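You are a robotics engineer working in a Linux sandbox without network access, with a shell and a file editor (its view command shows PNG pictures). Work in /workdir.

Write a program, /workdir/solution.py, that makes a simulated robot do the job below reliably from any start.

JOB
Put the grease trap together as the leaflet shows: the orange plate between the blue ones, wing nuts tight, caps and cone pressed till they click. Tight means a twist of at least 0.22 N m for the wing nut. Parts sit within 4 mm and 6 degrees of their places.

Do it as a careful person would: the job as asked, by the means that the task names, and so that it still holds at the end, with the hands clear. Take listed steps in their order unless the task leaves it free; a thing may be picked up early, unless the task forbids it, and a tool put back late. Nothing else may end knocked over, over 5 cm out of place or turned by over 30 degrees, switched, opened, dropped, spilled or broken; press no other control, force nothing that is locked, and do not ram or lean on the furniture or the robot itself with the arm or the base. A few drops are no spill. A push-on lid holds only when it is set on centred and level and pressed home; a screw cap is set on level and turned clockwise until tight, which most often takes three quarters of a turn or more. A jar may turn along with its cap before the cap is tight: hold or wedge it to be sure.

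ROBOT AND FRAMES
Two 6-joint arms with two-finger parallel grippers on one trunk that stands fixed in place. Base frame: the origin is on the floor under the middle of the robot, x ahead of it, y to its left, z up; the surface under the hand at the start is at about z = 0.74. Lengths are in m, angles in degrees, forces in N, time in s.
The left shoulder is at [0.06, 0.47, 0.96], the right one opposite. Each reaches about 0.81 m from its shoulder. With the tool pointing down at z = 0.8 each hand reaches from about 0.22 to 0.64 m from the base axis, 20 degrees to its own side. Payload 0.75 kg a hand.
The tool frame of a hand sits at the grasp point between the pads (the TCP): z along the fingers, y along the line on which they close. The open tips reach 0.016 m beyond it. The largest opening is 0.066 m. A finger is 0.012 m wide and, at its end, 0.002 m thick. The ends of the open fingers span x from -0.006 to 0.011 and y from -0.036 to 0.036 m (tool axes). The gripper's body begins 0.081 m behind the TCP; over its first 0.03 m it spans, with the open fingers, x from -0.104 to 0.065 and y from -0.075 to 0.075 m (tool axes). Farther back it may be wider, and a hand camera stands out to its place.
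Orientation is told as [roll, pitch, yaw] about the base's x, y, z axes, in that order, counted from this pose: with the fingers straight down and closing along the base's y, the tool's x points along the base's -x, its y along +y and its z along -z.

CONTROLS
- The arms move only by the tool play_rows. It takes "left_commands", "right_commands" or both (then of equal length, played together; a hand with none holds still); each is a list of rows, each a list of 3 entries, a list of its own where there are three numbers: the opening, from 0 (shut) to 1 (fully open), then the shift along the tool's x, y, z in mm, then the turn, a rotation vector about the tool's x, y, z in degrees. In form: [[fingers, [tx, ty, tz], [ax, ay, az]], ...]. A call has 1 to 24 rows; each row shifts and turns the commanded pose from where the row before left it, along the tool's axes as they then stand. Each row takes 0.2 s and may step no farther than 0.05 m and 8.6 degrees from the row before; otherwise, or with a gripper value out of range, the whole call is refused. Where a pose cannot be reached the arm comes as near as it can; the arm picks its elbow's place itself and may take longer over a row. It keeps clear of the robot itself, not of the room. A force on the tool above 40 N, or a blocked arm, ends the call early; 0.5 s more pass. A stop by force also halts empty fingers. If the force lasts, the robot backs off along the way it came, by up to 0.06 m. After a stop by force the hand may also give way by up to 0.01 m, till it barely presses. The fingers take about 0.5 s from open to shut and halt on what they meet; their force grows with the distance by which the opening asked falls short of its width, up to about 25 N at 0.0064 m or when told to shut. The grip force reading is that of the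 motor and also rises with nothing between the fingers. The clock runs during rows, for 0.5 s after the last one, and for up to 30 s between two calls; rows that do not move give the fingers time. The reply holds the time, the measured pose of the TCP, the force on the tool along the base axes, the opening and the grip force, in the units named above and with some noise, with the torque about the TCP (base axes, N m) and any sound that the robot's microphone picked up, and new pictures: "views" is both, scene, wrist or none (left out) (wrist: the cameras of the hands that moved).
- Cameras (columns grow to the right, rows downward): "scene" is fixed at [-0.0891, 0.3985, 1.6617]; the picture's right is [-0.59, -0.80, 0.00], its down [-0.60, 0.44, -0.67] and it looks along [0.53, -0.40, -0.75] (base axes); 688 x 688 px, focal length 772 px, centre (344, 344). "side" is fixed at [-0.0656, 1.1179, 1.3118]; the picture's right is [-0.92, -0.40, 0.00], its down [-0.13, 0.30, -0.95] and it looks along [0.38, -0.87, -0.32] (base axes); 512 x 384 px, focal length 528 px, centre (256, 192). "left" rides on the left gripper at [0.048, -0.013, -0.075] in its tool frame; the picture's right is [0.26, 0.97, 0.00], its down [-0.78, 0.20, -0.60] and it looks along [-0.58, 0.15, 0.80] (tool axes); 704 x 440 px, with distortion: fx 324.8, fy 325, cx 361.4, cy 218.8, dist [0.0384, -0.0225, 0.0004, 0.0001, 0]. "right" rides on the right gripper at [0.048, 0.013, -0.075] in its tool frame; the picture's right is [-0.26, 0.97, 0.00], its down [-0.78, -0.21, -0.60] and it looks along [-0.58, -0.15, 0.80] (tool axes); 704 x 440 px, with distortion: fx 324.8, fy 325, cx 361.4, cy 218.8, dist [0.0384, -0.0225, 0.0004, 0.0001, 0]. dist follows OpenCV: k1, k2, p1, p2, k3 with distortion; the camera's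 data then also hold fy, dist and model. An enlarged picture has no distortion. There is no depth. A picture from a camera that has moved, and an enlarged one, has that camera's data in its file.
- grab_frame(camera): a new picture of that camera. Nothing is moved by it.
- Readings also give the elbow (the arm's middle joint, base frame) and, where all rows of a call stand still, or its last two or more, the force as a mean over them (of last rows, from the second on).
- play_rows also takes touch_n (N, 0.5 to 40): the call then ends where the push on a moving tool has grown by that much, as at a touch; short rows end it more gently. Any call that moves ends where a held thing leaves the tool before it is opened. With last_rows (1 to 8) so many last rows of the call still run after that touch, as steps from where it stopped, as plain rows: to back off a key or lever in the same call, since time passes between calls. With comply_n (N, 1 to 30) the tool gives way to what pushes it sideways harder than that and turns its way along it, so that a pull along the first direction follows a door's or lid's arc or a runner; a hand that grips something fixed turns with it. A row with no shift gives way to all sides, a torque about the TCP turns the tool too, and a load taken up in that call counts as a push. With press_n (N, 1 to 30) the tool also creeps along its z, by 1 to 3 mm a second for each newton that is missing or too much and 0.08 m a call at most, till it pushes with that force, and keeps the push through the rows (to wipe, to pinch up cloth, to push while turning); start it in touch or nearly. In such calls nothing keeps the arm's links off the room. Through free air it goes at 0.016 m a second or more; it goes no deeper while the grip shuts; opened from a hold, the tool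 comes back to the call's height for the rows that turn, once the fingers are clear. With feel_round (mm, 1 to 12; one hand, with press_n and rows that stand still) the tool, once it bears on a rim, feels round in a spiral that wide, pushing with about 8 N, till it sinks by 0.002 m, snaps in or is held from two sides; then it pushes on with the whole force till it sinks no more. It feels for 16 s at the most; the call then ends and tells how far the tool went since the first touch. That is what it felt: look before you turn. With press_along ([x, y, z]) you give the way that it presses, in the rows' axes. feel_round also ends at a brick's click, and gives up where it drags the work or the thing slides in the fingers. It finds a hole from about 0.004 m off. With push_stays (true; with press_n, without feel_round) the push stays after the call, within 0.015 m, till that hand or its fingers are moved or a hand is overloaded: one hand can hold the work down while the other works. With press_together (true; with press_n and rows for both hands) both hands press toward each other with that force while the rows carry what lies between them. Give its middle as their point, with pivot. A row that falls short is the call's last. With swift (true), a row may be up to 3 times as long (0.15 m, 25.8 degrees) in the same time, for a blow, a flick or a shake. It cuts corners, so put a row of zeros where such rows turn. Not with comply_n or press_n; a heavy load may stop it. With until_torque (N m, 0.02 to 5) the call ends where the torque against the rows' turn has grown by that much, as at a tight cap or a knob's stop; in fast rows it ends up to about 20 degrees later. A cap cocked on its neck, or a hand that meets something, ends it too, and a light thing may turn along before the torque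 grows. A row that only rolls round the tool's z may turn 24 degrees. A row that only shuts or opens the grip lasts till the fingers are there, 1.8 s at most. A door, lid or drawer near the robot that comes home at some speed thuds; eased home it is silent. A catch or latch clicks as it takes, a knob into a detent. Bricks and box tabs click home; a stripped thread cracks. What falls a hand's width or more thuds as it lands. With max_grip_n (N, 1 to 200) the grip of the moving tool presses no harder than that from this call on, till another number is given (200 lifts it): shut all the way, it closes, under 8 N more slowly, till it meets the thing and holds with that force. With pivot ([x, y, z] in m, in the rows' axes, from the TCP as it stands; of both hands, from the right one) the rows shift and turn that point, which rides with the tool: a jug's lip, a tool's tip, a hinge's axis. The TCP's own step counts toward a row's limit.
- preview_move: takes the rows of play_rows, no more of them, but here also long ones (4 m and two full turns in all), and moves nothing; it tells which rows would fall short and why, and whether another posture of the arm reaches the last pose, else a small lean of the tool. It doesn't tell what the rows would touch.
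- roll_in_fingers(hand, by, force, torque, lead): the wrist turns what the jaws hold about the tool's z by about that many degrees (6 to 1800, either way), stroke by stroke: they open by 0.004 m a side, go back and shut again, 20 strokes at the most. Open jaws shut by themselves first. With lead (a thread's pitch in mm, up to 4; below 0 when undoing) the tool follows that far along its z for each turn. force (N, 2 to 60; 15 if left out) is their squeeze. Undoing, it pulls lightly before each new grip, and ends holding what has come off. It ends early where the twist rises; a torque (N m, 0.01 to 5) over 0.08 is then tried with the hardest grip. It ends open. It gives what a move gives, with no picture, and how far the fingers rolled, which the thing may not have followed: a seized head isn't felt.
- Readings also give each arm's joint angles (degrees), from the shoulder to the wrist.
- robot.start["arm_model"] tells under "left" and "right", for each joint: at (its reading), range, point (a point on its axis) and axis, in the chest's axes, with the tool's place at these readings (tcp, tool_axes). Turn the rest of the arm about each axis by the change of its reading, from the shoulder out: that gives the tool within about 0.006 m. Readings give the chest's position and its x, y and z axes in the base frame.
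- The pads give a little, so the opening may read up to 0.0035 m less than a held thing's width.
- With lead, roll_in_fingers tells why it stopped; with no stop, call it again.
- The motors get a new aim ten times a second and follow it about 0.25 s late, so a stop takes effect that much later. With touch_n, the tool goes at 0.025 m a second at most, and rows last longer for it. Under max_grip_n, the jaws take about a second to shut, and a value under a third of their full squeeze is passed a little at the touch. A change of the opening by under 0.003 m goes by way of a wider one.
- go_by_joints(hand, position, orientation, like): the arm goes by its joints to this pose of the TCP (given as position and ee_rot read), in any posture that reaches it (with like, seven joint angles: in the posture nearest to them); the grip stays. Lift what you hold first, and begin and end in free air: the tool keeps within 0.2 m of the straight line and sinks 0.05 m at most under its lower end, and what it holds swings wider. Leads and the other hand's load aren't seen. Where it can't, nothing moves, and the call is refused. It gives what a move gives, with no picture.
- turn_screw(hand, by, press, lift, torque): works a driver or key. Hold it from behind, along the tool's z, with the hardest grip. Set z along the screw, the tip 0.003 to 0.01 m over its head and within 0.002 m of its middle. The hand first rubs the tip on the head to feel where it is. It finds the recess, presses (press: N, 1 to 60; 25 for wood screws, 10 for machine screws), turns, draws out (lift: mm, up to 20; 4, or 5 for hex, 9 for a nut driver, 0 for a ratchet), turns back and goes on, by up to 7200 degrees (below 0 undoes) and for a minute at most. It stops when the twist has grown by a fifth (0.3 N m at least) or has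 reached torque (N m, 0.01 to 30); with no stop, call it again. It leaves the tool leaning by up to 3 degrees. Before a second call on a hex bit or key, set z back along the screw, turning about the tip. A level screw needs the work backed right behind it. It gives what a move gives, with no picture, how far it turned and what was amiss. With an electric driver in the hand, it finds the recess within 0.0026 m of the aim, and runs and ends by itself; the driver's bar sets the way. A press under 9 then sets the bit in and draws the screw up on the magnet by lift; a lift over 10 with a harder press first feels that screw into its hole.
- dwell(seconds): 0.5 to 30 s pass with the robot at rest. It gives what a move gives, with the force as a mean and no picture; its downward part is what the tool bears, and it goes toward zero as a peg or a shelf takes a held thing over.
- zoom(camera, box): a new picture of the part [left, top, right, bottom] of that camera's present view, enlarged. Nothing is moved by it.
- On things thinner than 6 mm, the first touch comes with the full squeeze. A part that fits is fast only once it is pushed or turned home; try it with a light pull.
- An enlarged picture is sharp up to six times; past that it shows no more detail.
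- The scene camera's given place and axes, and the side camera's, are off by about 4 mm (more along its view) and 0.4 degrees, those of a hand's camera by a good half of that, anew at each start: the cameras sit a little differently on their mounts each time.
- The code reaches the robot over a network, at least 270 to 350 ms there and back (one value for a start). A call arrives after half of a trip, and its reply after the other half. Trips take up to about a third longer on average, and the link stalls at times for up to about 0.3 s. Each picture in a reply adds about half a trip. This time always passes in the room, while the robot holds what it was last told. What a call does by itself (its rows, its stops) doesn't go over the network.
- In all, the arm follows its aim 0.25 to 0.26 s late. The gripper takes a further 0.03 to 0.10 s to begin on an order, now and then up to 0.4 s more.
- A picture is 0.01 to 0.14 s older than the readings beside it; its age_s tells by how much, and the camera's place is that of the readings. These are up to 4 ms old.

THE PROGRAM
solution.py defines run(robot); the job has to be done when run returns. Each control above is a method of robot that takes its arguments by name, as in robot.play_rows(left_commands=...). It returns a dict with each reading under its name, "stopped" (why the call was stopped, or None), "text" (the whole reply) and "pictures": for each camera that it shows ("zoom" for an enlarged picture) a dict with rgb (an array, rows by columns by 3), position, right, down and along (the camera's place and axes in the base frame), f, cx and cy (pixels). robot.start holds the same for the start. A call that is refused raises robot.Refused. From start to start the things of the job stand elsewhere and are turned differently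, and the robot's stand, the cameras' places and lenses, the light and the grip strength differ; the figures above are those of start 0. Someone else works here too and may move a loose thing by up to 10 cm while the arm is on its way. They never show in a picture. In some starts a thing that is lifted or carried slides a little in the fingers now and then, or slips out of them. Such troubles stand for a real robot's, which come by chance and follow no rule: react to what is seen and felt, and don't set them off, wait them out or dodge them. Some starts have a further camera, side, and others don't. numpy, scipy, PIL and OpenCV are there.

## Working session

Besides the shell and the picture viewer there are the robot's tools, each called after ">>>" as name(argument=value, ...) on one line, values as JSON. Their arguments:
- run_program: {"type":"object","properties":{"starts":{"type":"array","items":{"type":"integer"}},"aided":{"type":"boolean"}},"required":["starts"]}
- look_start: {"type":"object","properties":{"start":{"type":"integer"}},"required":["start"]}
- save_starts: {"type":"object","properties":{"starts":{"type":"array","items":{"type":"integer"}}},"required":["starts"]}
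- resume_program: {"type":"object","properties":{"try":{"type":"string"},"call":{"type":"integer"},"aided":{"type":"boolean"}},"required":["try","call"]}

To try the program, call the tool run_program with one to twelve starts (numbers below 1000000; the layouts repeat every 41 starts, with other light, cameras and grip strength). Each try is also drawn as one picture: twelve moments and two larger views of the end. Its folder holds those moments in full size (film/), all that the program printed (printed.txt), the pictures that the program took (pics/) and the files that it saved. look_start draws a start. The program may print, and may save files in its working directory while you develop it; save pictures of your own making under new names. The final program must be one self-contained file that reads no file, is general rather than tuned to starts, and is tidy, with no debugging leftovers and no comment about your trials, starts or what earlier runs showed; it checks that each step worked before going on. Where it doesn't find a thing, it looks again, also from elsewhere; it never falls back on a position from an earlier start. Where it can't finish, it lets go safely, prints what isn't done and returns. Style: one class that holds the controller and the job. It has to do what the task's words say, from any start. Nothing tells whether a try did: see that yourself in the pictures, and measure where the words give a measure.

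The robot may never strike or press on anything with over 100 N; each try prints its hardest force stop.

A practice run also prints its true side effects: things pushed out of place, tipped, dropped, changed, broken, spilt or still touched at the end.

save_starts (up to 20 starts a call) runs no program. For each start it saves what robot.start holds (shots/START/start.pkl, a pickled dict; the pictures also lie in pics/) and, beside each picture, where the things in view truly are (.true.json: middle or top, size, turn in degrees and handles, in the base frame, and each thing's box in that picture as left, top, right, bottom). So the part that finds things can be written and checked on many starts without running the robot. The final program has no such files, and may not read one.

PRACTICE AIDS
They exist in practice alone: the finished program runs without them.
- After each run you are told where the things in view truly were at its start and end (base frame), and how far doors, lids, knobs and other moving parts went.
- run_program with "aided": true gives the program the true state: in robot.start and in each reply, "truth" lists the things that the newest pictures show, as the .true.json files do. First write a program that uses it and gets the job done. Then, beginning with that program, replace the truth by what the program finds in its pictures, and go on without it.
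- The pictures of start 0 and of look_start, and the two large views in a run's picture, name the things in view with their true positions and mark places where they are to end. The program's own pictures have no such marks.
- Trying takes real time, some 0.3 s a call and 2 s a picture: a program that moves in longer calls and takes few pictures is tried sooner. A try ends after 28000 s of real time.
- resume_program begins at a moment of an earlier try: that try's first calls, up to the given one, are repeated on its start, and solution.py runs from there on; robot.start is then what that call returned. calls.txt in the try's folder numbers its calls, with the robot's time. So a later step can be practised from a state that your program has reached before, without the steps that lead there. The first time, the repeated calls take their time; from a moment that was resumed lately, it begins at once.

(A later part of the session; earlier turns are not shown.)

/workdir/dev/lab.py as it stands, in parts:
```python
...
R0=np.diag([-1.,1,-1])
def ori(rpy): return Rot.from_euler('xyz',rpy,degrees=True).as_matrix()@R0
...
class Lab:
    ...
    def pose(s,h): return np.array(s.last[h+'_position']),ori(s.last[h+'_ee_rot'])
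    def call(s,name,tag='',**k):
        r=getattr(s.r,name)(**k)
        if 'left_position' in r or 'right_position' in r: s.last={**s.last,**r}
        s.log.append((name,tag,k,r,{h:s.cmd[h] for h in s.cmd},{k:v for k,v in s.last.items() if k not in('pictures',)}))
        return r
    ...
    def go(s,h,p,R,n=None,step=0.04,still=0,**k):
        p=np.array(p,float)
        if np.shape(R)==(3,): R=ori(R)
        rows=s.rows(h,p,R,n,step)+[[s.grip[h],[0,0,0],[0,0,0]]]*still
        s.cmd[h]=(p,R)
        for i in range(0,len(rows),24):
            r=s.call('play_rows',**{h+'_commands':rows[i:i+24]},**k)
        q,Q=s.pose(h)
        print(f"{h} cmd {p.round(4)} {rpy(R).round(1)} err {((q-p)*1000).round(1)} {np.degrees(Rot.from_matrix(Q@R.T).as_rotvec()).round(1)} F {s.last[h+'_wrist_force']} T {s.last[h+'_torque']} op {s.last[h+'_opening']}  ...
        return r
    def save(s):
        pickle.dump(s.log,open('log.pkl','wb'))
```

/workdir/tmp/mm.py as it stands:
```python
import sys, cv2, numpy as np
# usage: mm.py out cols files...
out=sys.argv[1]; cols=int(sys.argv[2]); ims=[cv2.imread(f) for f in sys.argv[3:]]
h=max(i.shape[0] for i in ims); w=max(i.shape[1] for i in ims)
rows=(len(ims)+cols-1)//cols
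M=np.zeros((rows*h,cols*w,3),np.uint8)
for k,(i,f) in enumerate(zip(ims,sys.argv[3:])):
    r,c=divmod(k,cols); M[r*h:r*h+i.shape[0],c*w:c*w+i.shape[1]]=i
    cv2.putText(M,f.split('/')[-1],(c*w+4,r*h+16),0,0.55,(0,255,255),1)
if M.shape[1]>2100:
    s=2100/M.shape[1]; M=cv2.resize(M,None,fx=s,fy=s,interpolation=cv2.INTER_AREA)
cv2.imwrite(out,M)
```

```bash
cd /workdir; python3 - <<'E'
s=open('dev/lab.py').read()
s=s.replace("""        q,Q=s.pose(h)
""","""        q,Q=s.pose(h)
        if r['stopped']: s.cmd[h]=(q,Q)
""")
s+='''
    def zoom_at(s,cam,pts,name=None,pad=10):
        c=s.cam(cam); uv=proj(c,np.array(pts,float)); lo=uv.min(0)-pad; hi=uv.max(0)+pad
        H,W=c['rgb'].shape[:2]
        box=[int(max(0,lo[0])),int(max(0,lo[1])),int(min(W,hi[0])),int(min(H,hi[1]))]
        r=s.call('zoom',tag=name or '',camera=cam,box=box)
        if name: cv2.imwrite(name+'.png',r['pictures']['zoom']['rgb'][:,:,::-1])
        return r
    def cam(s,cam):
        c=dict(s.r.start['pictures'][cam])
        if cam in s.cmd:
            p0,Ra=np.array(s.r.start[cam+'_position']),ori(s.r.start[cam+'_ee_rot']); p,R=s.pose(cam); D=R@Ra.T
            c['position']=p+D@(c['position']-p0)
            for k in('right','down','along'): c[k]=D@c[k]
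        return c
def proj(c,P):
    d=(P-c['position'])@np.array([c['right'],c['down'],c['along']]).T
    return d[:,:2]/d[:,2:]*c['f']+[c['cx'],c['cy']]
def box(c,r): return [np.array(c)+np.array([i,j,k])*r for i in(-1,1) for j in(-1,1) for k in(-1,1)]
def tilt(az,t,spin=0):
    return (Rot.from_euler('z',az,degrees=True)*Rot.from_euler('y',-t,degrees=True)*Rot.from_euler('z',spin,degrees=True)).as_matrix()@R0
'''
open('dev/lab.py','w').write(s)
E
cat > solution.py <<'E'
import sys; sys.path.insert(0,'/workdir/dev')
from lab import *
def run(robot):
    L=Lab(robot)
    h='right'
    L.go('left',[0.33,0.3,1.05],[0,0,0])
    L.go('left',[0.33,0.22,1.05],tilt(-90,40))
    L.go(h,[0.36,-0.2,1.0],[0,0,0])
    for k,(g,yaw) in enumerate([(1,0),(1,90),(0,90)]):
        L.grip[h]=g
        L.go(h,[0.36,-0.2,1.0],[0,0,yaw],still=3)
        L.zoom_at('left',box([0.38,-0.2,1.07],np.array([0.13,0.0,0.1])),f'g{k}')
    L.go(h,[0.40,-0.2,0.93],[0,0,0])
    L.go(h,[0.50,-0.15,0.93],[0,0,0])
    L.go(h,[0.55,-0.15,0.93],tilt(30,20))
    L.go(h,[0.55,-0.15,0.845],tilt(30,20))
    for i in range(5):
        r=L.go(h,[0.58+0.025*i,-0.14+0.012*i,0.845],tilt(30,25+6*i),step=0.005,still=2)
        if r['stopped']: break
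    p,R=L.pose(h)
    L.go(h,p+[-0.05,-0.02,0.07],R)
    L.save()
E
```

```text
(no output)
```

>>> run_program(starts=[1])

```text
start 1: the program ran to its end; ended at 40 s after 19 calls; force stops 0; side effects: none; picture: runs/009_start1/film.png
truly, at the start (base frame, m): baffle plate middle [0.657, 0.241, 0.801], turned -90.0 degrees; weir plate middle [0.657, 0.296, 0.801], turned -90.0 degrees; baffle plate middle [0.657, 0.186, 0.801], turned -90.0 degrees; scrap basket middle [0.437, 0.202, 0.774], turned 120.0 degrees; standpipe middle [0.386, 0.011, 0.782], turned 63.0 degrees; trap lid middle [0.474, -0.497, 0.756], turned 102.0 degrees; pipe cap middle [0.391, -0.068, 0.748], turned 117.0 degrees; wing nut middle [0.325, -0.075, 0.752], turned 171.0 degrees; wing nut middle [0.332, -0.25, 0.752], turned -97.0 degrees; inlet cone middle [0.385, -0.154, 0.768], turned 98.0 degrees; vent cap middle [0.402, -0.27, 0.749], turned -143.0 degrees; grease trap tank middle [0.535, -0.05, 0.808], turned -90.0 degrees
truly, at the end (base frame, m): baffle plate middle [0.657, 0.241, 0.801], turned -90.0 degrees; weir plate middle [0.657, 0.296, 0.801], turned -90.0 degrees; baffle plate middle [0.657, 0.186, 0.801], turned -90.0 degrees; scrap basket middle [0.437, 0.202, 0.774], turned 120.0 degrees; standpipe middle [0.386, 0.011, 0.782], turned 63.0 degrees; trap lid middle [0.474, -0.497, 0.756], turned 102.0 degrees; pipe cap middle [0.391, -0.068, 0.748], turned 117.0 degrees; wing nut middle [0.325, -0.075, 0.752], turned 171.0 degrees; wing nut middle [0.332, -0.25, 0.752], turned -97.0 degrees; inlet cone middle [0.385, -0.154, 0.768], turned 98.0 degrees; vent cap middle [0.402, -0.27, 0.749], turned -143.0 degrees; grease trap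 tank middle [0.592, -0.053, 0.808], turned -65.0 degrees; grease trap leaflet middle [0.803, -0.296, 0.873], turned -94.0 degrees; slotted drying block middle [0.657, 0.241, 0.767], turned -90.0 degrees
.   0.4 -0.1] F [-5.3, 3.8, -2.9] T [0.04, 0.24, 0.0] op 0.0662 stop None t 3.0 rt 4.3
left cmd [0.33 0.22 1.05] [  0. -40. -90.] err [-1.   1.2 -2.8] [ 1.1 -0.7  0.1] F [-3.1, 0.8, 0.4] T [0.02, -0.19, 0.13] op 0.0662 stop None t 6.5 rt 8.8
right cmd [ 0.36 -0.2   1.  ] [0. 0. 0.] err [-1.   1.8  7.1] [ 0.5 -0.4 -0.3] F [0.4, 0.6, 3.2] T [-0.05, 0.15, 0.01] op 0.066 stop None t 8.0 rt 11.4
right cmd [ 0.36 -0.2   1.  ] [0. 0. 0.] err [-1.2  1.6  5.8] [ 0.4 -0.4 -0.3] F [0.6, 0.9, 2.4] T [-0.06, 0.19, -0.02] op 0.066 stop None t 9.6 rt 13.3
right cmd [ 0.36 -0.2   1.  ] [ 0.  0. 90.] err [-0.5  0.4  3.9] [ 0.4 -0.3 -0.2] F [-1.3, -1.2, 2.5] T [0.04, -0.01, 0.0] op 0.066 stop None t 14.0 rt 20.3
right cmd [ 0.36 -0.2   1.  ] [ 0.  0. 90.] err [-0.6  0.5  1.8] [ 0.1 -0.  -0.2] F [-3.5, -4.2, -0.7] T [0.17, -0.1, 0.0] op 0.0002 stop None t 16.7 rt 25.7
right cmd [ 0.4  -0.2   0.93] [0. 0. 0.] err [-3.1  0.2  2.9] [-0.1  0.3  0.4] F [-5.5, -4.3, 1.4] T [-0.05, 0.24, 0.01] op 0.0002 stop None t 20.5 rt 30.8
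right cmd [ 0.5  -0.15  0.93] [0. 0. 0.] err [-2.4 -0.2  0.3] [-0.1  0.3  0.1] F [-10.6, -8.0, -2.4] T [0.12, -0.04, 0.01] op 0.0002 stop None t 21.9 rt 33.0
right cmd [ 0.55 -0.15  0.93] [  0. -20.  30.] err [ -0.8   0.3 -10.8] [-0.8  1.5 -0.1] F [12.1, 8.5, -1.1] T [-0.14, 0.11, 0.03] op 0.0002 stop None t 23.9 rt 35.1
right cmd [ 0.55  -0.15   0.845] [  0. -20.  30.] err [1.3 2.4 5. ] [0.2 0.  0.1] F [1.1, 1.0, 3.3] T [-0.06, 0.13, 0.0] op 0.0002 stop None t 25.3 rt 37.0
right cmd [ 0.58  -0.14   0.845] [ -0. -25.  30.] err [-1.4  1.5  1. ] [0.2 0.4 0.2] F [-3.6, -2.4, 2.5] T [-0.15, 0.13, 0.01] op 0.0002 stop None t 28.0 rt 40.0
right cmd [ 0.605 -0.128  0.845] [ -0. -31.  30.] err [-5.9  2.1 -0.6] [-0.   1.1 -0.1] F [-13.0, -7.4, 4.7] T [-0.01, -0.01, -0.2] op 0.0002 stop None t 30.5 rt 43.7
right cmd [ 0.63  -0.116  0.845] [  0. -37.  30.] err [-7.6  1.3 -2.6] [-0.6  1.6  0.2] F [-21.7, -13.5, 6.1] T [-0.01, 0.24, 0.03] op 0.0002 stop None t 33.0 rt 47.6
right cmd [ 0.655 -0.104  0.845] [ -0. -43.  30.] err [-6.3 -0.1 -4.6] [-0.8  1.6  0. ] F [-22.3, -13.3, 5.5] T [0.05, 0.17, 0.03] op 0.0002 stop None t 35.4 rt 50.9
right cmd [ 0.68  -0.092  0.845] [  0. -49.  30.] err [-6.2  1.1 -8.9] [-1.   1.9  0.3] F [-23.1, -14.2, 3.1] T [0.03, 0.09, 0.01] op 0.0002 stop None t 37.9 rt 55.7
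right cmd [ 0.6238 -0.1109  0.9061] [  0.1 -46.9  30.2] err [  1.6  -0.6 -13.8] [-0.4  1.3 -0.2] F [12.3, 6.8, -2.5] T [0.19, -0.09, -0.02] op 0.0002 stop None t 39.4 rt 57.7
```

```bash
cd /workdir/runs/009_start1; python3 /workdir/tmp/mm.py /workdir/tmp/m.png 2 g0.png g1.png g2.png film/11*.png; ls film
```

```text
00_0s.png
01_7s.png
02_7s.png
03_14s.png
04_14s.png
05_21s.png
06_21s.png
07_28s.png
08_28s.png
09_36s.png
10_36s.png
11_40s.png
```

View /workdir/tmp/m.png

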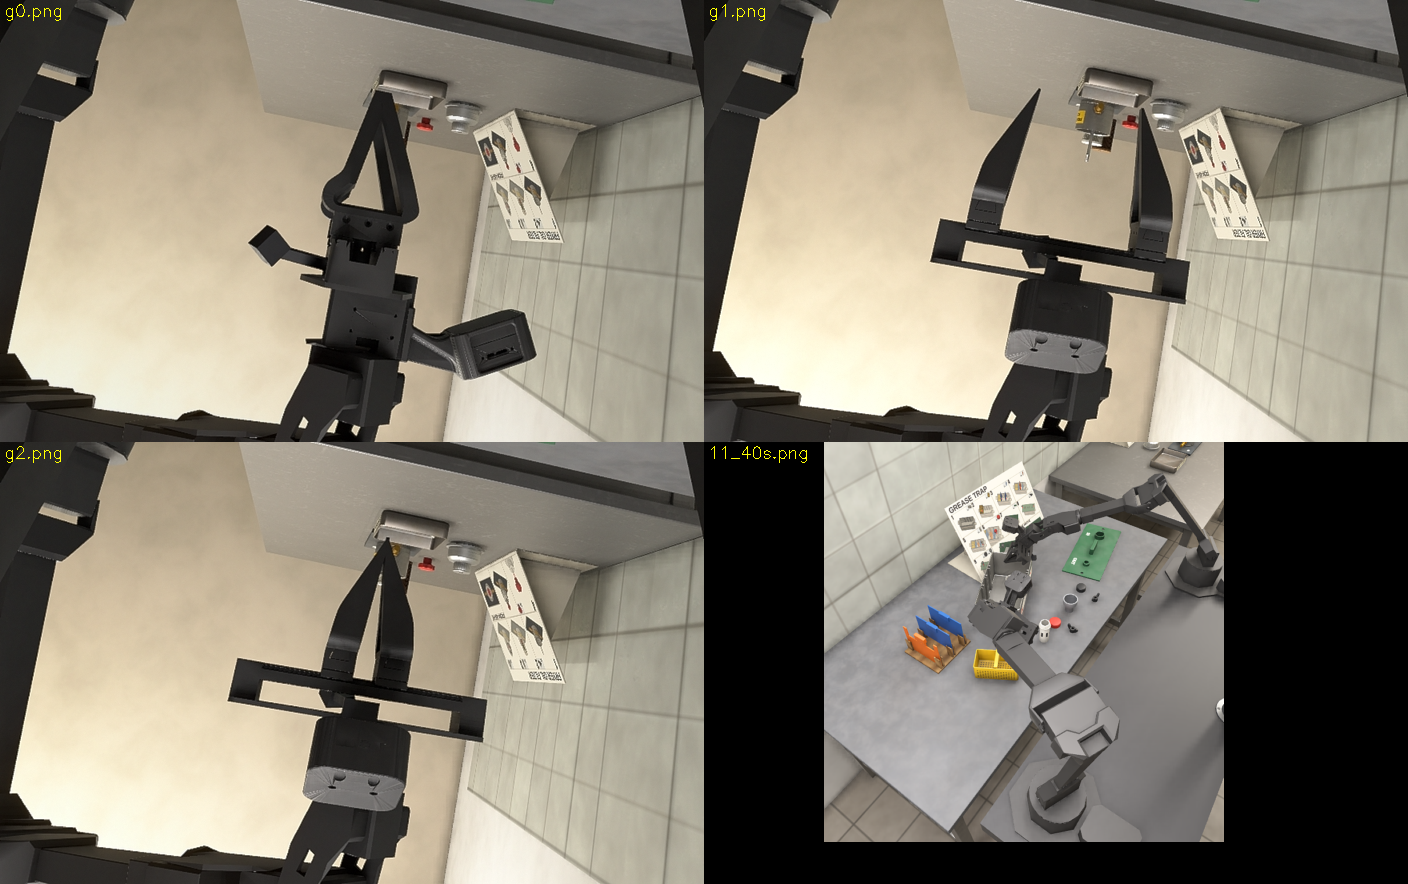

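```bash
cd /workdir
python3 - <<'E'
import json,numpy as np
np.set_printoptions(precision=1,suppress=True)
def cam(f): return {k:np.array(v) for k,v in json.load(open(f)).items()}
def bp(c,uv,z=None,x=None,y=None):
    d=c['along']+c['right']*(uv[0]-c['cx'])/c['f']+c['down']*(uv[1]-c['cy'])/c['f']; o=c['position']
    k,v=(2,z) if z is not None else (0,x) if x is not None else (1,y)
    return o+d*(v-o[k])/d[k]
c=cam('runs/005_start1/pics/006_zoom.json')
P=np.array([bp(c,p,z=.86) for p in[(376,35),(630,147),(300,497),(30,355)]]); o=P.mean(0); o[2]=.74
print(o,(P-o)*1000)
def show(n,p,**k): print(n,(bp(c,p,**k)-o)*1000)
show('bottom nearIN',(303,662),x=o[0]-.075)
for n,p in dict(f1=(57,442),f2=(167,503),f3=(211,456),sb=(132,455),sb2=(521,67),g1=(488,28),g2=(590,76)).items(): show(n,p,z=.86)
for n,p in dict(st=(131,424),st2=(523,37),sock=(454,263),sockb=(449,303)).items(): show(n,p,x=o[0])
for n,p in dict(l1=(328,510),l2=(329,564),l3=(609,212),l4=(607,261)).items(): show(n,p,x=o[0]-.075)
for n,p in dict(r1=(143,259),r2=(163,239),r3=(209,197),r4=(227,178),r5=(274,139),r6=(291,119),fl=(377,204)).items(): show(n,p,x=o[0]+.072)
for n,p in dict(t1=(155,264),t2=(174,243),t5=(286,143),b1=(168,421),b2=(184,408),b5=(291,303),b6=(305,289),ledge=(173,380)).items(): show(n,p,x=o[0]+.064)
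c=cam('runs/005_start1/pics/007_zoom.json'); print('rack')
o=bp(c,((848+1131)/2-688,(167+332)/2),z=.848); o[2]=.748; print(o)
for n,p in dict(a=(848,167),b=(1128,333),t1=(938,230),t2=(1021,279),t3=(1025,311),bb=(1156,447)).items(): show(n,(p[0]-688,p[1]),y=o[1]+(.006 if n[0]=='t' else .002))
for n,p in dict(a=(740,258),a2=(768,274),a3=(790,337),a4=(826,357),b=(1023,433),b2=(994,416),b3=(1011,477),b4=(937,428),bb=(1012,563),t1=(832,322),t2=(918,372),t3=(925,407)).items(): show('w'+n,(p[0]-688,p[1]),y=o[1]+.055+(.006 if n[0]=='t' else .002))
for n,p in dict(c1=(755,466),c2=(1041,648),c3=(1313,372)).items(): show(n,(p[0]-688,p[1]),z=.748)
for n,p in dict(p1=(1003,519),p2=(1044,545),p3=(1061,615),p4=(1021,588)).items(): show(n,(p[0]-688,p[1]),y=o[1]+.055+.009)
c=cam('runs/005_start1/pics/009_zoom.json'); print('lid')
P=np.array([bp(c,(p[0],p[1]-688),z=.744) for p in[(309,785),(597,853),(414,1271),(95,1184)]]); o=P.mean(0); a=(P[2]+P[3]-P[0]-P[1]); a/=np.linalg.norm(a); R=np.array([a,[-a[1],a[0],0],[0,0,1]]); print((P-o)@R.T*1000)
for n,p,z in [('hole',(264,1204),.744),('holeR',(275,1206),.744),('vent',(301,1111),.758),('ventR',(329,1116),.758),('ventRi',(320,1114),.758),('h1',(330,1005),.773),('h2',(357,1011),.773),('h3',(400,927),.773),('inl',(372,878),.76),('inc',(412,880),.76)]: print(n,R@(bp(c,(p[0],p[1]-688),z=z)-o)*1000)
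E
```

```text
[ 0.5 -0.1  0.7] [[  73.2 -133.3  120. ]
 [ -72.1 -134.6  120. ]
 [ -74.2  134.   120. ]
 [  73.1  133.9  120. ]]
bottom nearIN [-75.  136.9  11.7]
f1 [ 30.3 168.  120. ]
f2 [-30.  168.9 120. ]
f3 [-29.  136.7 120. ]
sb [ -0.9 155.6 120. ]
sb2 [   1.8 -153.7  120. ]
g1 [  31.1 -169.   120. ]
g2 [ -29.2 -167.1  120. ]
st [  0.  153.3 136.8]
st2 [   0.  -151.3  140.7]
sock [  0.  -95.9  36.4]
sockb [  0.  -92.2  11.8]
l1 [-75.  115.3  95. ]
l2 [-75.  115.5  59.2]
l3 [ -75.  -114.    95.9]
l4 [ -75.  -116.    62.6]
r1 [ 72.   54.3 116.7]
r2 [ 72.   39.3 117.6]
r3 [ 72.    4.2 117.2]
r4 [ 72.   -9.9 118.6]
r5 [ 72.  -47.  115.9]
r6 [ 72.  -60.8 118.4]
fl [  72.  -132.2   10.9]
t1 [ 64.   55.5 118.9]
t2 [ 64.   41.1 120.8]
t5 [ 64.  -45.8 118.2]
b1 [64.  55.6 15.4]
b2 [64.  43.  13.7]
b5 [ 64.  -45.4  13.6]
b6 [ 64.  -57.4  13.8]
ledge [64.  49.5 38.5]
rack
[0.7 0.2 0.7]
a [ 69.7   2.  103.5]
b [-70.5   2.  102.1]
t1 [ 19.3   6.  104. ]
t2 [-22.2   6.  103.8]
t3 [-19.5   6.   83.6]
bb [-71.2   2.   34.9]
wa [ 70.9  57.  102.4]
wa2 [ 56.2  57.  103.2]
wa3 [56.7 57.  66.5]
wa4 [37.3 57.  68.1]
wb [-69.7  57.  100.4]
wb2 [-55.6  57.  100. ]
wb3 [-55.1  57.   63.6]
wb4 [-18.8  57.   66.1]
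wbb [-39.7  57.   -2.4]
wt1 [ 19.   61.  105.1]
wt2 [-24.2  61.  106.8]
wt3 [-21.7  61.   84.8]
c1 [73.  80.9  0. ]
c2 [-77.   80.7   0. ]
c3 [-75.4 -79.8   0. ]
p1 [-52.9  64.   43.9]
p2 [-73.1  64.   43.5]
p3 [-71.1  64.   -3. ]
p4 [-51.1  64.   -1.6]
lid
[[-171.   -77.2    0. ]
 [-171.3   77.2    0. ]
 [ 171.2   76.9    0. ]
 [ 171.1  -76.9    0. ]]
hole [153.9   0.1   0. ]
holeR [153.3   5.2   0. ]
vent [100.5  -0.2  14. ]
ventR [98.9 13.  14. ]
ventRi [99.1  8.7 14. ]
h1 [38.5 -6.7 29. ]
h2 [37.9  6.5 29. ]
h3 [-32.9   7.5  29. ]
inl [-83.8 -19.7  16. ]
inc [-89.9  -0.7  16. ]
```

```bash
cd /workdir; cat > solution.py <<'E'
import sys; sys.path.insert(0,'/workdir/dev')
from lab import *
from kin import *
def run(robot):
    L=Lab(robot)
    T={t['name']:t for t in robot.start['truth']}
    rng=np.random.default_rng(1)
    tk=np.array(T['grease trap tank']['centre'])
    L.go('left',[0.25,0.75,1.05],[0,0,0])
    L.go('right',[0.25,-0.75,1.05],[0,0,0])
    for n,t in T.items():
        s=np.array(t['size']); r=np.array([1,1,0])*max(s[:2])*0.5+[0.008,0.008,s[2]/2]
        if 'baffle' not in n: L.zoom_at('scene',box(t['centre'],r),pad=4)
    for h,sg in(('right',-1),('left',1)):
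        k=0
        while k<11:
            az=rng.uniform(-80,20)*sg; t=rng.choice([0,0,20,45]); sp=rng.uniform(-70,70) if t<30 else 0
            R=tilt(az,t,sp); d=rng.uniform(0.2,0.33)
            look=R@np.array([-0.3,0.12*sg,0.95])
            p=tk+[0,0,0.03]-look*d-R@np.array([0.048,-0.013*sg,-0.075])
            w=p-R[:,2]*0.2-[0.06,0.47*sg,0.96]
            if p[2]<0.92 or np.linalg.norm(w)>0.58: continue
            k+=1
            L.go(h,p,R,still=2)
            L.call('zoom',camera=h,box=[60,0,644,365])
        L.go(h,[0.25,0.75*sg,1.05],[0,0,0])
    L.save()
E
```

```text
(no output)
```

>>> run_program(starts=[1,2], aided=true)

```text
start 1: the program ran to its end; ended at 91 s after 57 calls; force stops 0; side effects: none; picture: runs/010_start1/film.png
truly, at the start (base frame, m): baffle plate middle [0.657, 0.241, 0.801], turned -90.0 degrees; weir plate middle [0.657, 0.296, 0.801], turned -90.0 degrees; baffle plate middle [0.657, 0.186, 0.801], turned -90.0 degrees; scrap basket middle [0.437, 0.202, 0.774], turned 120.0 degrees; standpipe middle [0.386, 0.011, 0.782], turned 63.0 degrees; trap lid middle [0.474, -0.497, 0.756], turned 102.0 degrees; pipe cap middle [0.391, -0.068, 0.748], turned 117.0 degrees; wing nut middle [0.325, -0.075, 0.752], turned 171.0 degrees; wing nut middle [0.332, -0.25, 0.752], turned -97.0 degrees; inlet cone middle [0.385, -0.154, 0.768], turned 98.0 degrees; vent cap middle [0.402, -0.27, 0.749], turned -143.0 degrees; grease trap tank middle [0.535, -0.05, 0.808], turned -90.0 degrees
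truly, at the end (base frame, m): baffle plate middle [0.657, 0.241, 0.801], turned -90.0 degrees; weir plate middle [0.657, 0.296, 0.801], turned -90.0 degrees; baffle plate middle [0.657, 0.186, 0.801], turned -90.0 degrees; scrap basket middle [0.437, 0.202, 0.774], turned 120.0 degrees; standpipe middle [0.386, 0.011, 0.782], turned 63.0 degrees; trap lid middle [0.474, -0.497, 0.756], turned 102.0 degrees; pipe cap middle [0.391, -0.068, 0.748], turned 117.0 degrees; wing nut middle [0.325, -0.075, 0.752], turned 171.0 degrees; wing nut middle [0.332, -0.25, 0.752], turned -97.0 degrees; inlet cone middle [0.385, -0.154, 0.768], turned 98.0 degrees; vent cap middle [0.402, -0.27, 0.749], turned -143.0 degrees
4661 -0.1476  1.0228] [ -6.9 -18.8  79.1] err [ 1.3  1.7 -7.8] [-0.2  0.6  0.1] F [9.9, 7.9, 1.3] T [0.03, -0.22, -0.06] op 0.066 stop None t 41.6 rt 68.1
right cmd [0.4009 0.0087 0.9396] [ -0.  -45.  -16.4] err [-4.   0.1  1.4] [0.2 0.3 0.3] F [-5.1, -13.3, -0.8] T [0.18, 0.06, 0.11] op 0.066 stop None t 45.9 rt 74.4
right cmd [ 0.25 -0.75  1.05] [0. 0. 0.] err [-1.8  3.5 -7.2] [ 1.5 -0.4  0. ] F [-2.9, 5.5, -3.1] T [-0.05, -0.15, -0.02] op 0.066 stop None t 51.3 rt 84.1
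left cmd [ 0.3486 -0.0638  0.9605] [  0.  -45.   -3.1] err [  0.2   2.6 -14.8] [1.2 0.1 0.2] F [-3.7, 14.3, -0.8] T [-0.21, 0.07, -0.14] op 0.0662 stop None t 57.0 rt 90.8
left cmd [0.3955 0.0482 0.9521] [  0.  -45.  -42.5] err [  0.    2.1 -18.4] [2.3 0.6 0.2] F [5.9, -8.7, -2.6] T [0.25, 0.04, 0.12] op 0.0662 stop None t 59.8 rt 95.7
left cmd [0.3925 0.0308 0.9486] [ -0.  -45.  -36.9] err [-1.3  5.7 -9.1] [ 1.7 -0.  -0.1] F [-4.4, 7.3, 0.9] T [-0.22, 0.03, -0.11] op 0.0662 stop None t 61.8 rt 99.4
left cmd [0.3394 0.0144 0.9704] [ -0.  -45.  -25.6] err [ -2.4   5.3 -19.4] [ 2.3  0.  -0.3] F [-0.8, 2.0, -3.9] T [-0.22, 0.08, -0.14] op 0.0662 stop None t 64.0 rt 103.8
left cmd [0.4179 0.0751 0.9525] [  0.  -45.  -54.2] err [ -0.4   4.8 -13.7] [1.8 0.5 0. ] F [1.0, -2.5, -1.6] T [-0.12, -0.23, 0.02] op 0.0662 stop None t 66.6 rt 109.3
left cmd [0.4678 0.066  0.9333] [  0.  -45.  -67.1] err [-1.4  6.5 -6.1] [1.1 0.2 0.2] F [-7.7, 6.3, 0.8] T [0.01, -0.23, 0.18] op 0.0662 stop None t 68.7 rt 112.7
left cmd [ 0.3756 -0.059   0.9465] [  0.  -45.   -4.1] err [  0.2   2.9 -10.3] [ 1.6 -0.  -0.4] F [-4.3, 14.7, -0.8] T [-0.18, 0.0, -0.17] op 0.0662 stop None t 72.3 rt 117.2
left cmd [0.4425 0.1062 0.9577] [  0.  -45.  -66.7] err [ -1.3   5.  -18.5] [2.3 1.3 0.2] F [2.6, -2.0, -4.7] T [0.01, -0.23, 0.12] op 0.0662 stop None t 75.9 rt 122.6
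left cmd [ 0.3864 -0.0233  0.942 ] [  0.  -45.  -17.5] err [ -0.8   3.2 -10.1] [ 1.5  0.  -0.2] F [-4.1, 9.6, -0.4] T [-0.15, 0.05, -0.16] op 0.0662 stop None t 79.1 rt 127.3
left cmd [0.4408 0.0396 1.0369] [  5.2 -19.3 -64.6] err [-0.1  2.5 -7.7] [ 1.5 -0.2  0.3] F [-9.8, 10.7, -5.6] T [-0.15, -0.23, 0.02] op 0.0662 stop None t 82.4 rt 131.2
left cmd [ 0.4019 -0.0298  0.9336] [ -0.  -45.  -15.8] err [ 0.8  2.4 -7.2] [ 0.7 -0.2 -0.3] F [-0.5, 3.5, 1.1] T [-0.21, 0.11, -0.14] op 0.0662 stop None t 85.7 rt 136.2
left cmd [0.25 0.75 1.05] [0. 0. 0.] err [-3.7 -2.7 -4.4] [-0.1 -0.5  0.4] F [-4.4, -5.3, -3.6] T [0.14, -0.14, 0.04] op 0.0662 stop None t 91.2 rt 143.7

start 2: the program ran to its end; ended at 88 s after 57 calls; force stops 0; side effects: none; picture: runs/010_start2/film.png
truly, at the start (base frame, m): baffle plate middle [0.706, 0.263, 0.801], turned -124.0 degrees; weir plate middle [0.737, 0.309, 0.801], turned -124.0 degrees; baffle plate middle [0.675, 0.218, 0.801], turned -124.0 degrees; scrap basket middle [0.424, 0.034, 0.774], turned 0.0 degrees; standpipe middle [0.422, 0.212, 0.782], turned -23.0 degrees; trap lid middle [0.529, -0.428, 0.756], turned 5.0 degrees; pipe cap middle [0.451, -0.091, 0.748], turned 97.0 degrees; wing nut middle [0.36, -0.073, 0.752], turned -172.0 degrees; wing nut middle [0.345, -0.134, 0.752], turned -96.0 degrees; inlet cone middle [0.451, -0.178, 0.768], turned -69.0 degrees; vent cap middle [0.446, -0.296, 0.749], turned -93.0 degrees; grease trap tank middle [0.585, -0.05, 0.808], turned -90.0 degrees
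truly, at the end (base frame, m): baffle plate middle [0.706, 0.263, 0.801], turned -124.0 degrees; weir plate middle [0.737, 0.309, 0.801], turned -124.0 degrees; baffle plate middle [0.675, 0.218, 0.801], turned -124.0 degrees; scrap basket middle [0.424, 0.034, 0.774], turned 0.0 degrees; standpipe middle [0.422, 0.212, 0.782], turned -23.0 degrees; trap lid middle [0.529, -0.428, 0.756], turned 5.0 degrees; pipe cap middle [0.451, -0.091, 0.748], turned 97.0 degrees; wing nut middle [0.36, -0.073, 0.752], turned -172.0 degrees; wing nut middle [0.345, -0.134, 0.752], turned -96.0 degrees; inlet cone middle [0.451, -0.178, 0.768], turned -69.0 degrees; vent cap middle [0.446, -0.296, 0.749], turned -93.0 degrees
66.4
right cmd [ 0.4562 -0.0314  0.9313] [ -0. -45.  -1.] err [-2.4 -2.8  0.3] [-0.3  0.1  0.1] F [-5.7, -11.2, 0.1] T [0.11, -0.1, 0.22] op 0.0659 stop None t 42.4 rt 71.2
right cmd [ 0.3894 -0.1144  0.9704] [  0.  -45.   25.6] err [ 0.   0.7 -3.7] [-0.6  0.2 -0.4] F [5.1, 8.8, -0.9] T [-0.2, -0.01, -0.13] op 0.0659 stop None t 45.1 rt 75.8
right cmd [ 0.25 -0.75  1.05] [0. 0. 0.] err [-3.   4.9 -8.6] [ 1.5 -0.5 -0.2] F [-3.3, 5.3, -4.1] T [-0.14, -0.18, 0.0] op 0.0659 stop None t 50.0 rt 83.6
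left cmd [0.4679 0.0751 0.9525] [  0.  -45.  -54.2] err [-3.7  1.4  0.6] [0.1 0.3 0. ] F [-7.2, 5.1, 1.3] T [0.05, 0.2, -0.04] op 0.0659 stop None t 54.9 rt 88.6
left cmd [0.5178 0.066  0.9333] [  0.  -45.  -67.1] err [-0.3  4.   2.5] [-0.2  0.2  0.1] F [-8.2, 5.5, -0.1] T [-0.1, -0.11, 0.15] op 0.0659 stop None t 57.1 rt 93.0
left cmd [ 0.4256 -0.059   0.9465] [  0.  -45.   -4.1] err [-1.8 -2.2  0.7] [ 0.3  0.2 -0.2] F [-6.1, 15.1, -0.3] T [-0.21, 0.02, -0.15] op 0.0659 stop None t 60.6 rt 98.7
left cmd [0.4925 0.1062 0.9577] [  0.  -45.  -66.7] err [-0.5  4.3 -9.2] [0.3 0.9 0.3] F [-1.9, 0.0, -4.2] T [0.05, -0.23, 0.12] op 0.0659 stop None t 64.0 rt 103.6
left cmd [ 0.4364 -0.0233  0.942 ] [  0.  -45.  -17.5] err [-2.4 -1.9  1.8] [ 0.  0. -0.] F [-4.5, 9.1, -0.8] T [-0.14, -0.11, -0.1] op 0.0659 stop None t 67.3 rt 108.9
left cmd [ 0.4519 -0.0298  0.9336] [ -0.  -45.  -15.8] err [-1.8 -0.6  1.6] [ 0.2 -0.2 -0.1] F [-5.2, 10.4, -0.3] T [0.01, -0.08, -0.04] op 0.0659 stop None t 69.5 rt 112.9
left cmd [0.5253 0.1078 0.9511] [ -0.  -45.  -76.6] err [-1.3 -0.9  1.2] [-0.2  0.3  0.2] F [-9.6, 4.4, -0.3] T [0.03, -0.18, 0.12] op 0.0659 stop None t 72.9 rt 117.7
left cmd [0.5208 0.0656 0.9324] [  0.  -45.  -68.2] err [-1.3 -3.7  5.5] [-0.6 -0.4 -0.1] F [-1.2, 0.6, 2.6] T [-0.01, 0.21, -0.15] op 0.0659 stop None t 75.2 rt 121.4
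left cmd [0.5311 0.058  0.9264] [  0.  -45.  -70.6] err [-2.8 -1.9  1.5] [-0.3  0.2 -0. ] F [-9.5, 5.1, -0.1] T [0.01, -0.26, 0.09] op 0.0659 stop None t 77.2 rt 124.6
left cmd [0.4798 0.0351 0.9339] [  0.  -45.  -46.2] err [  0.2  -1.8 -10.6] [0.8 0.9 0. ] F [8.4, -8.3, -2.1] T [0.14, 0.2, 0.03] op 0.0659 stop None t 79.8 rt 128.4
left cmd [0.5149 0.0968 0.948 ] [ -0.  -45.  -71.8] err [0.1 2.  1.9] [-0.2  0.2  0.5] F [-4.8, 3.6, -0.7] T [0.08, -0.24, 0.12] op 0.0659 stop None t 82.5 rt 133.1
left cmd [0.25 0.75 1.05] [0. 0. 0.] err [ -4.   -3.7 -12.4] [-1.7 -0.3  0.2] F [-3.5, -4.7, -2.8] T [0.14, -0.14, 0.02] op 0.0659 stop None t 87.6 rt 139.1
```

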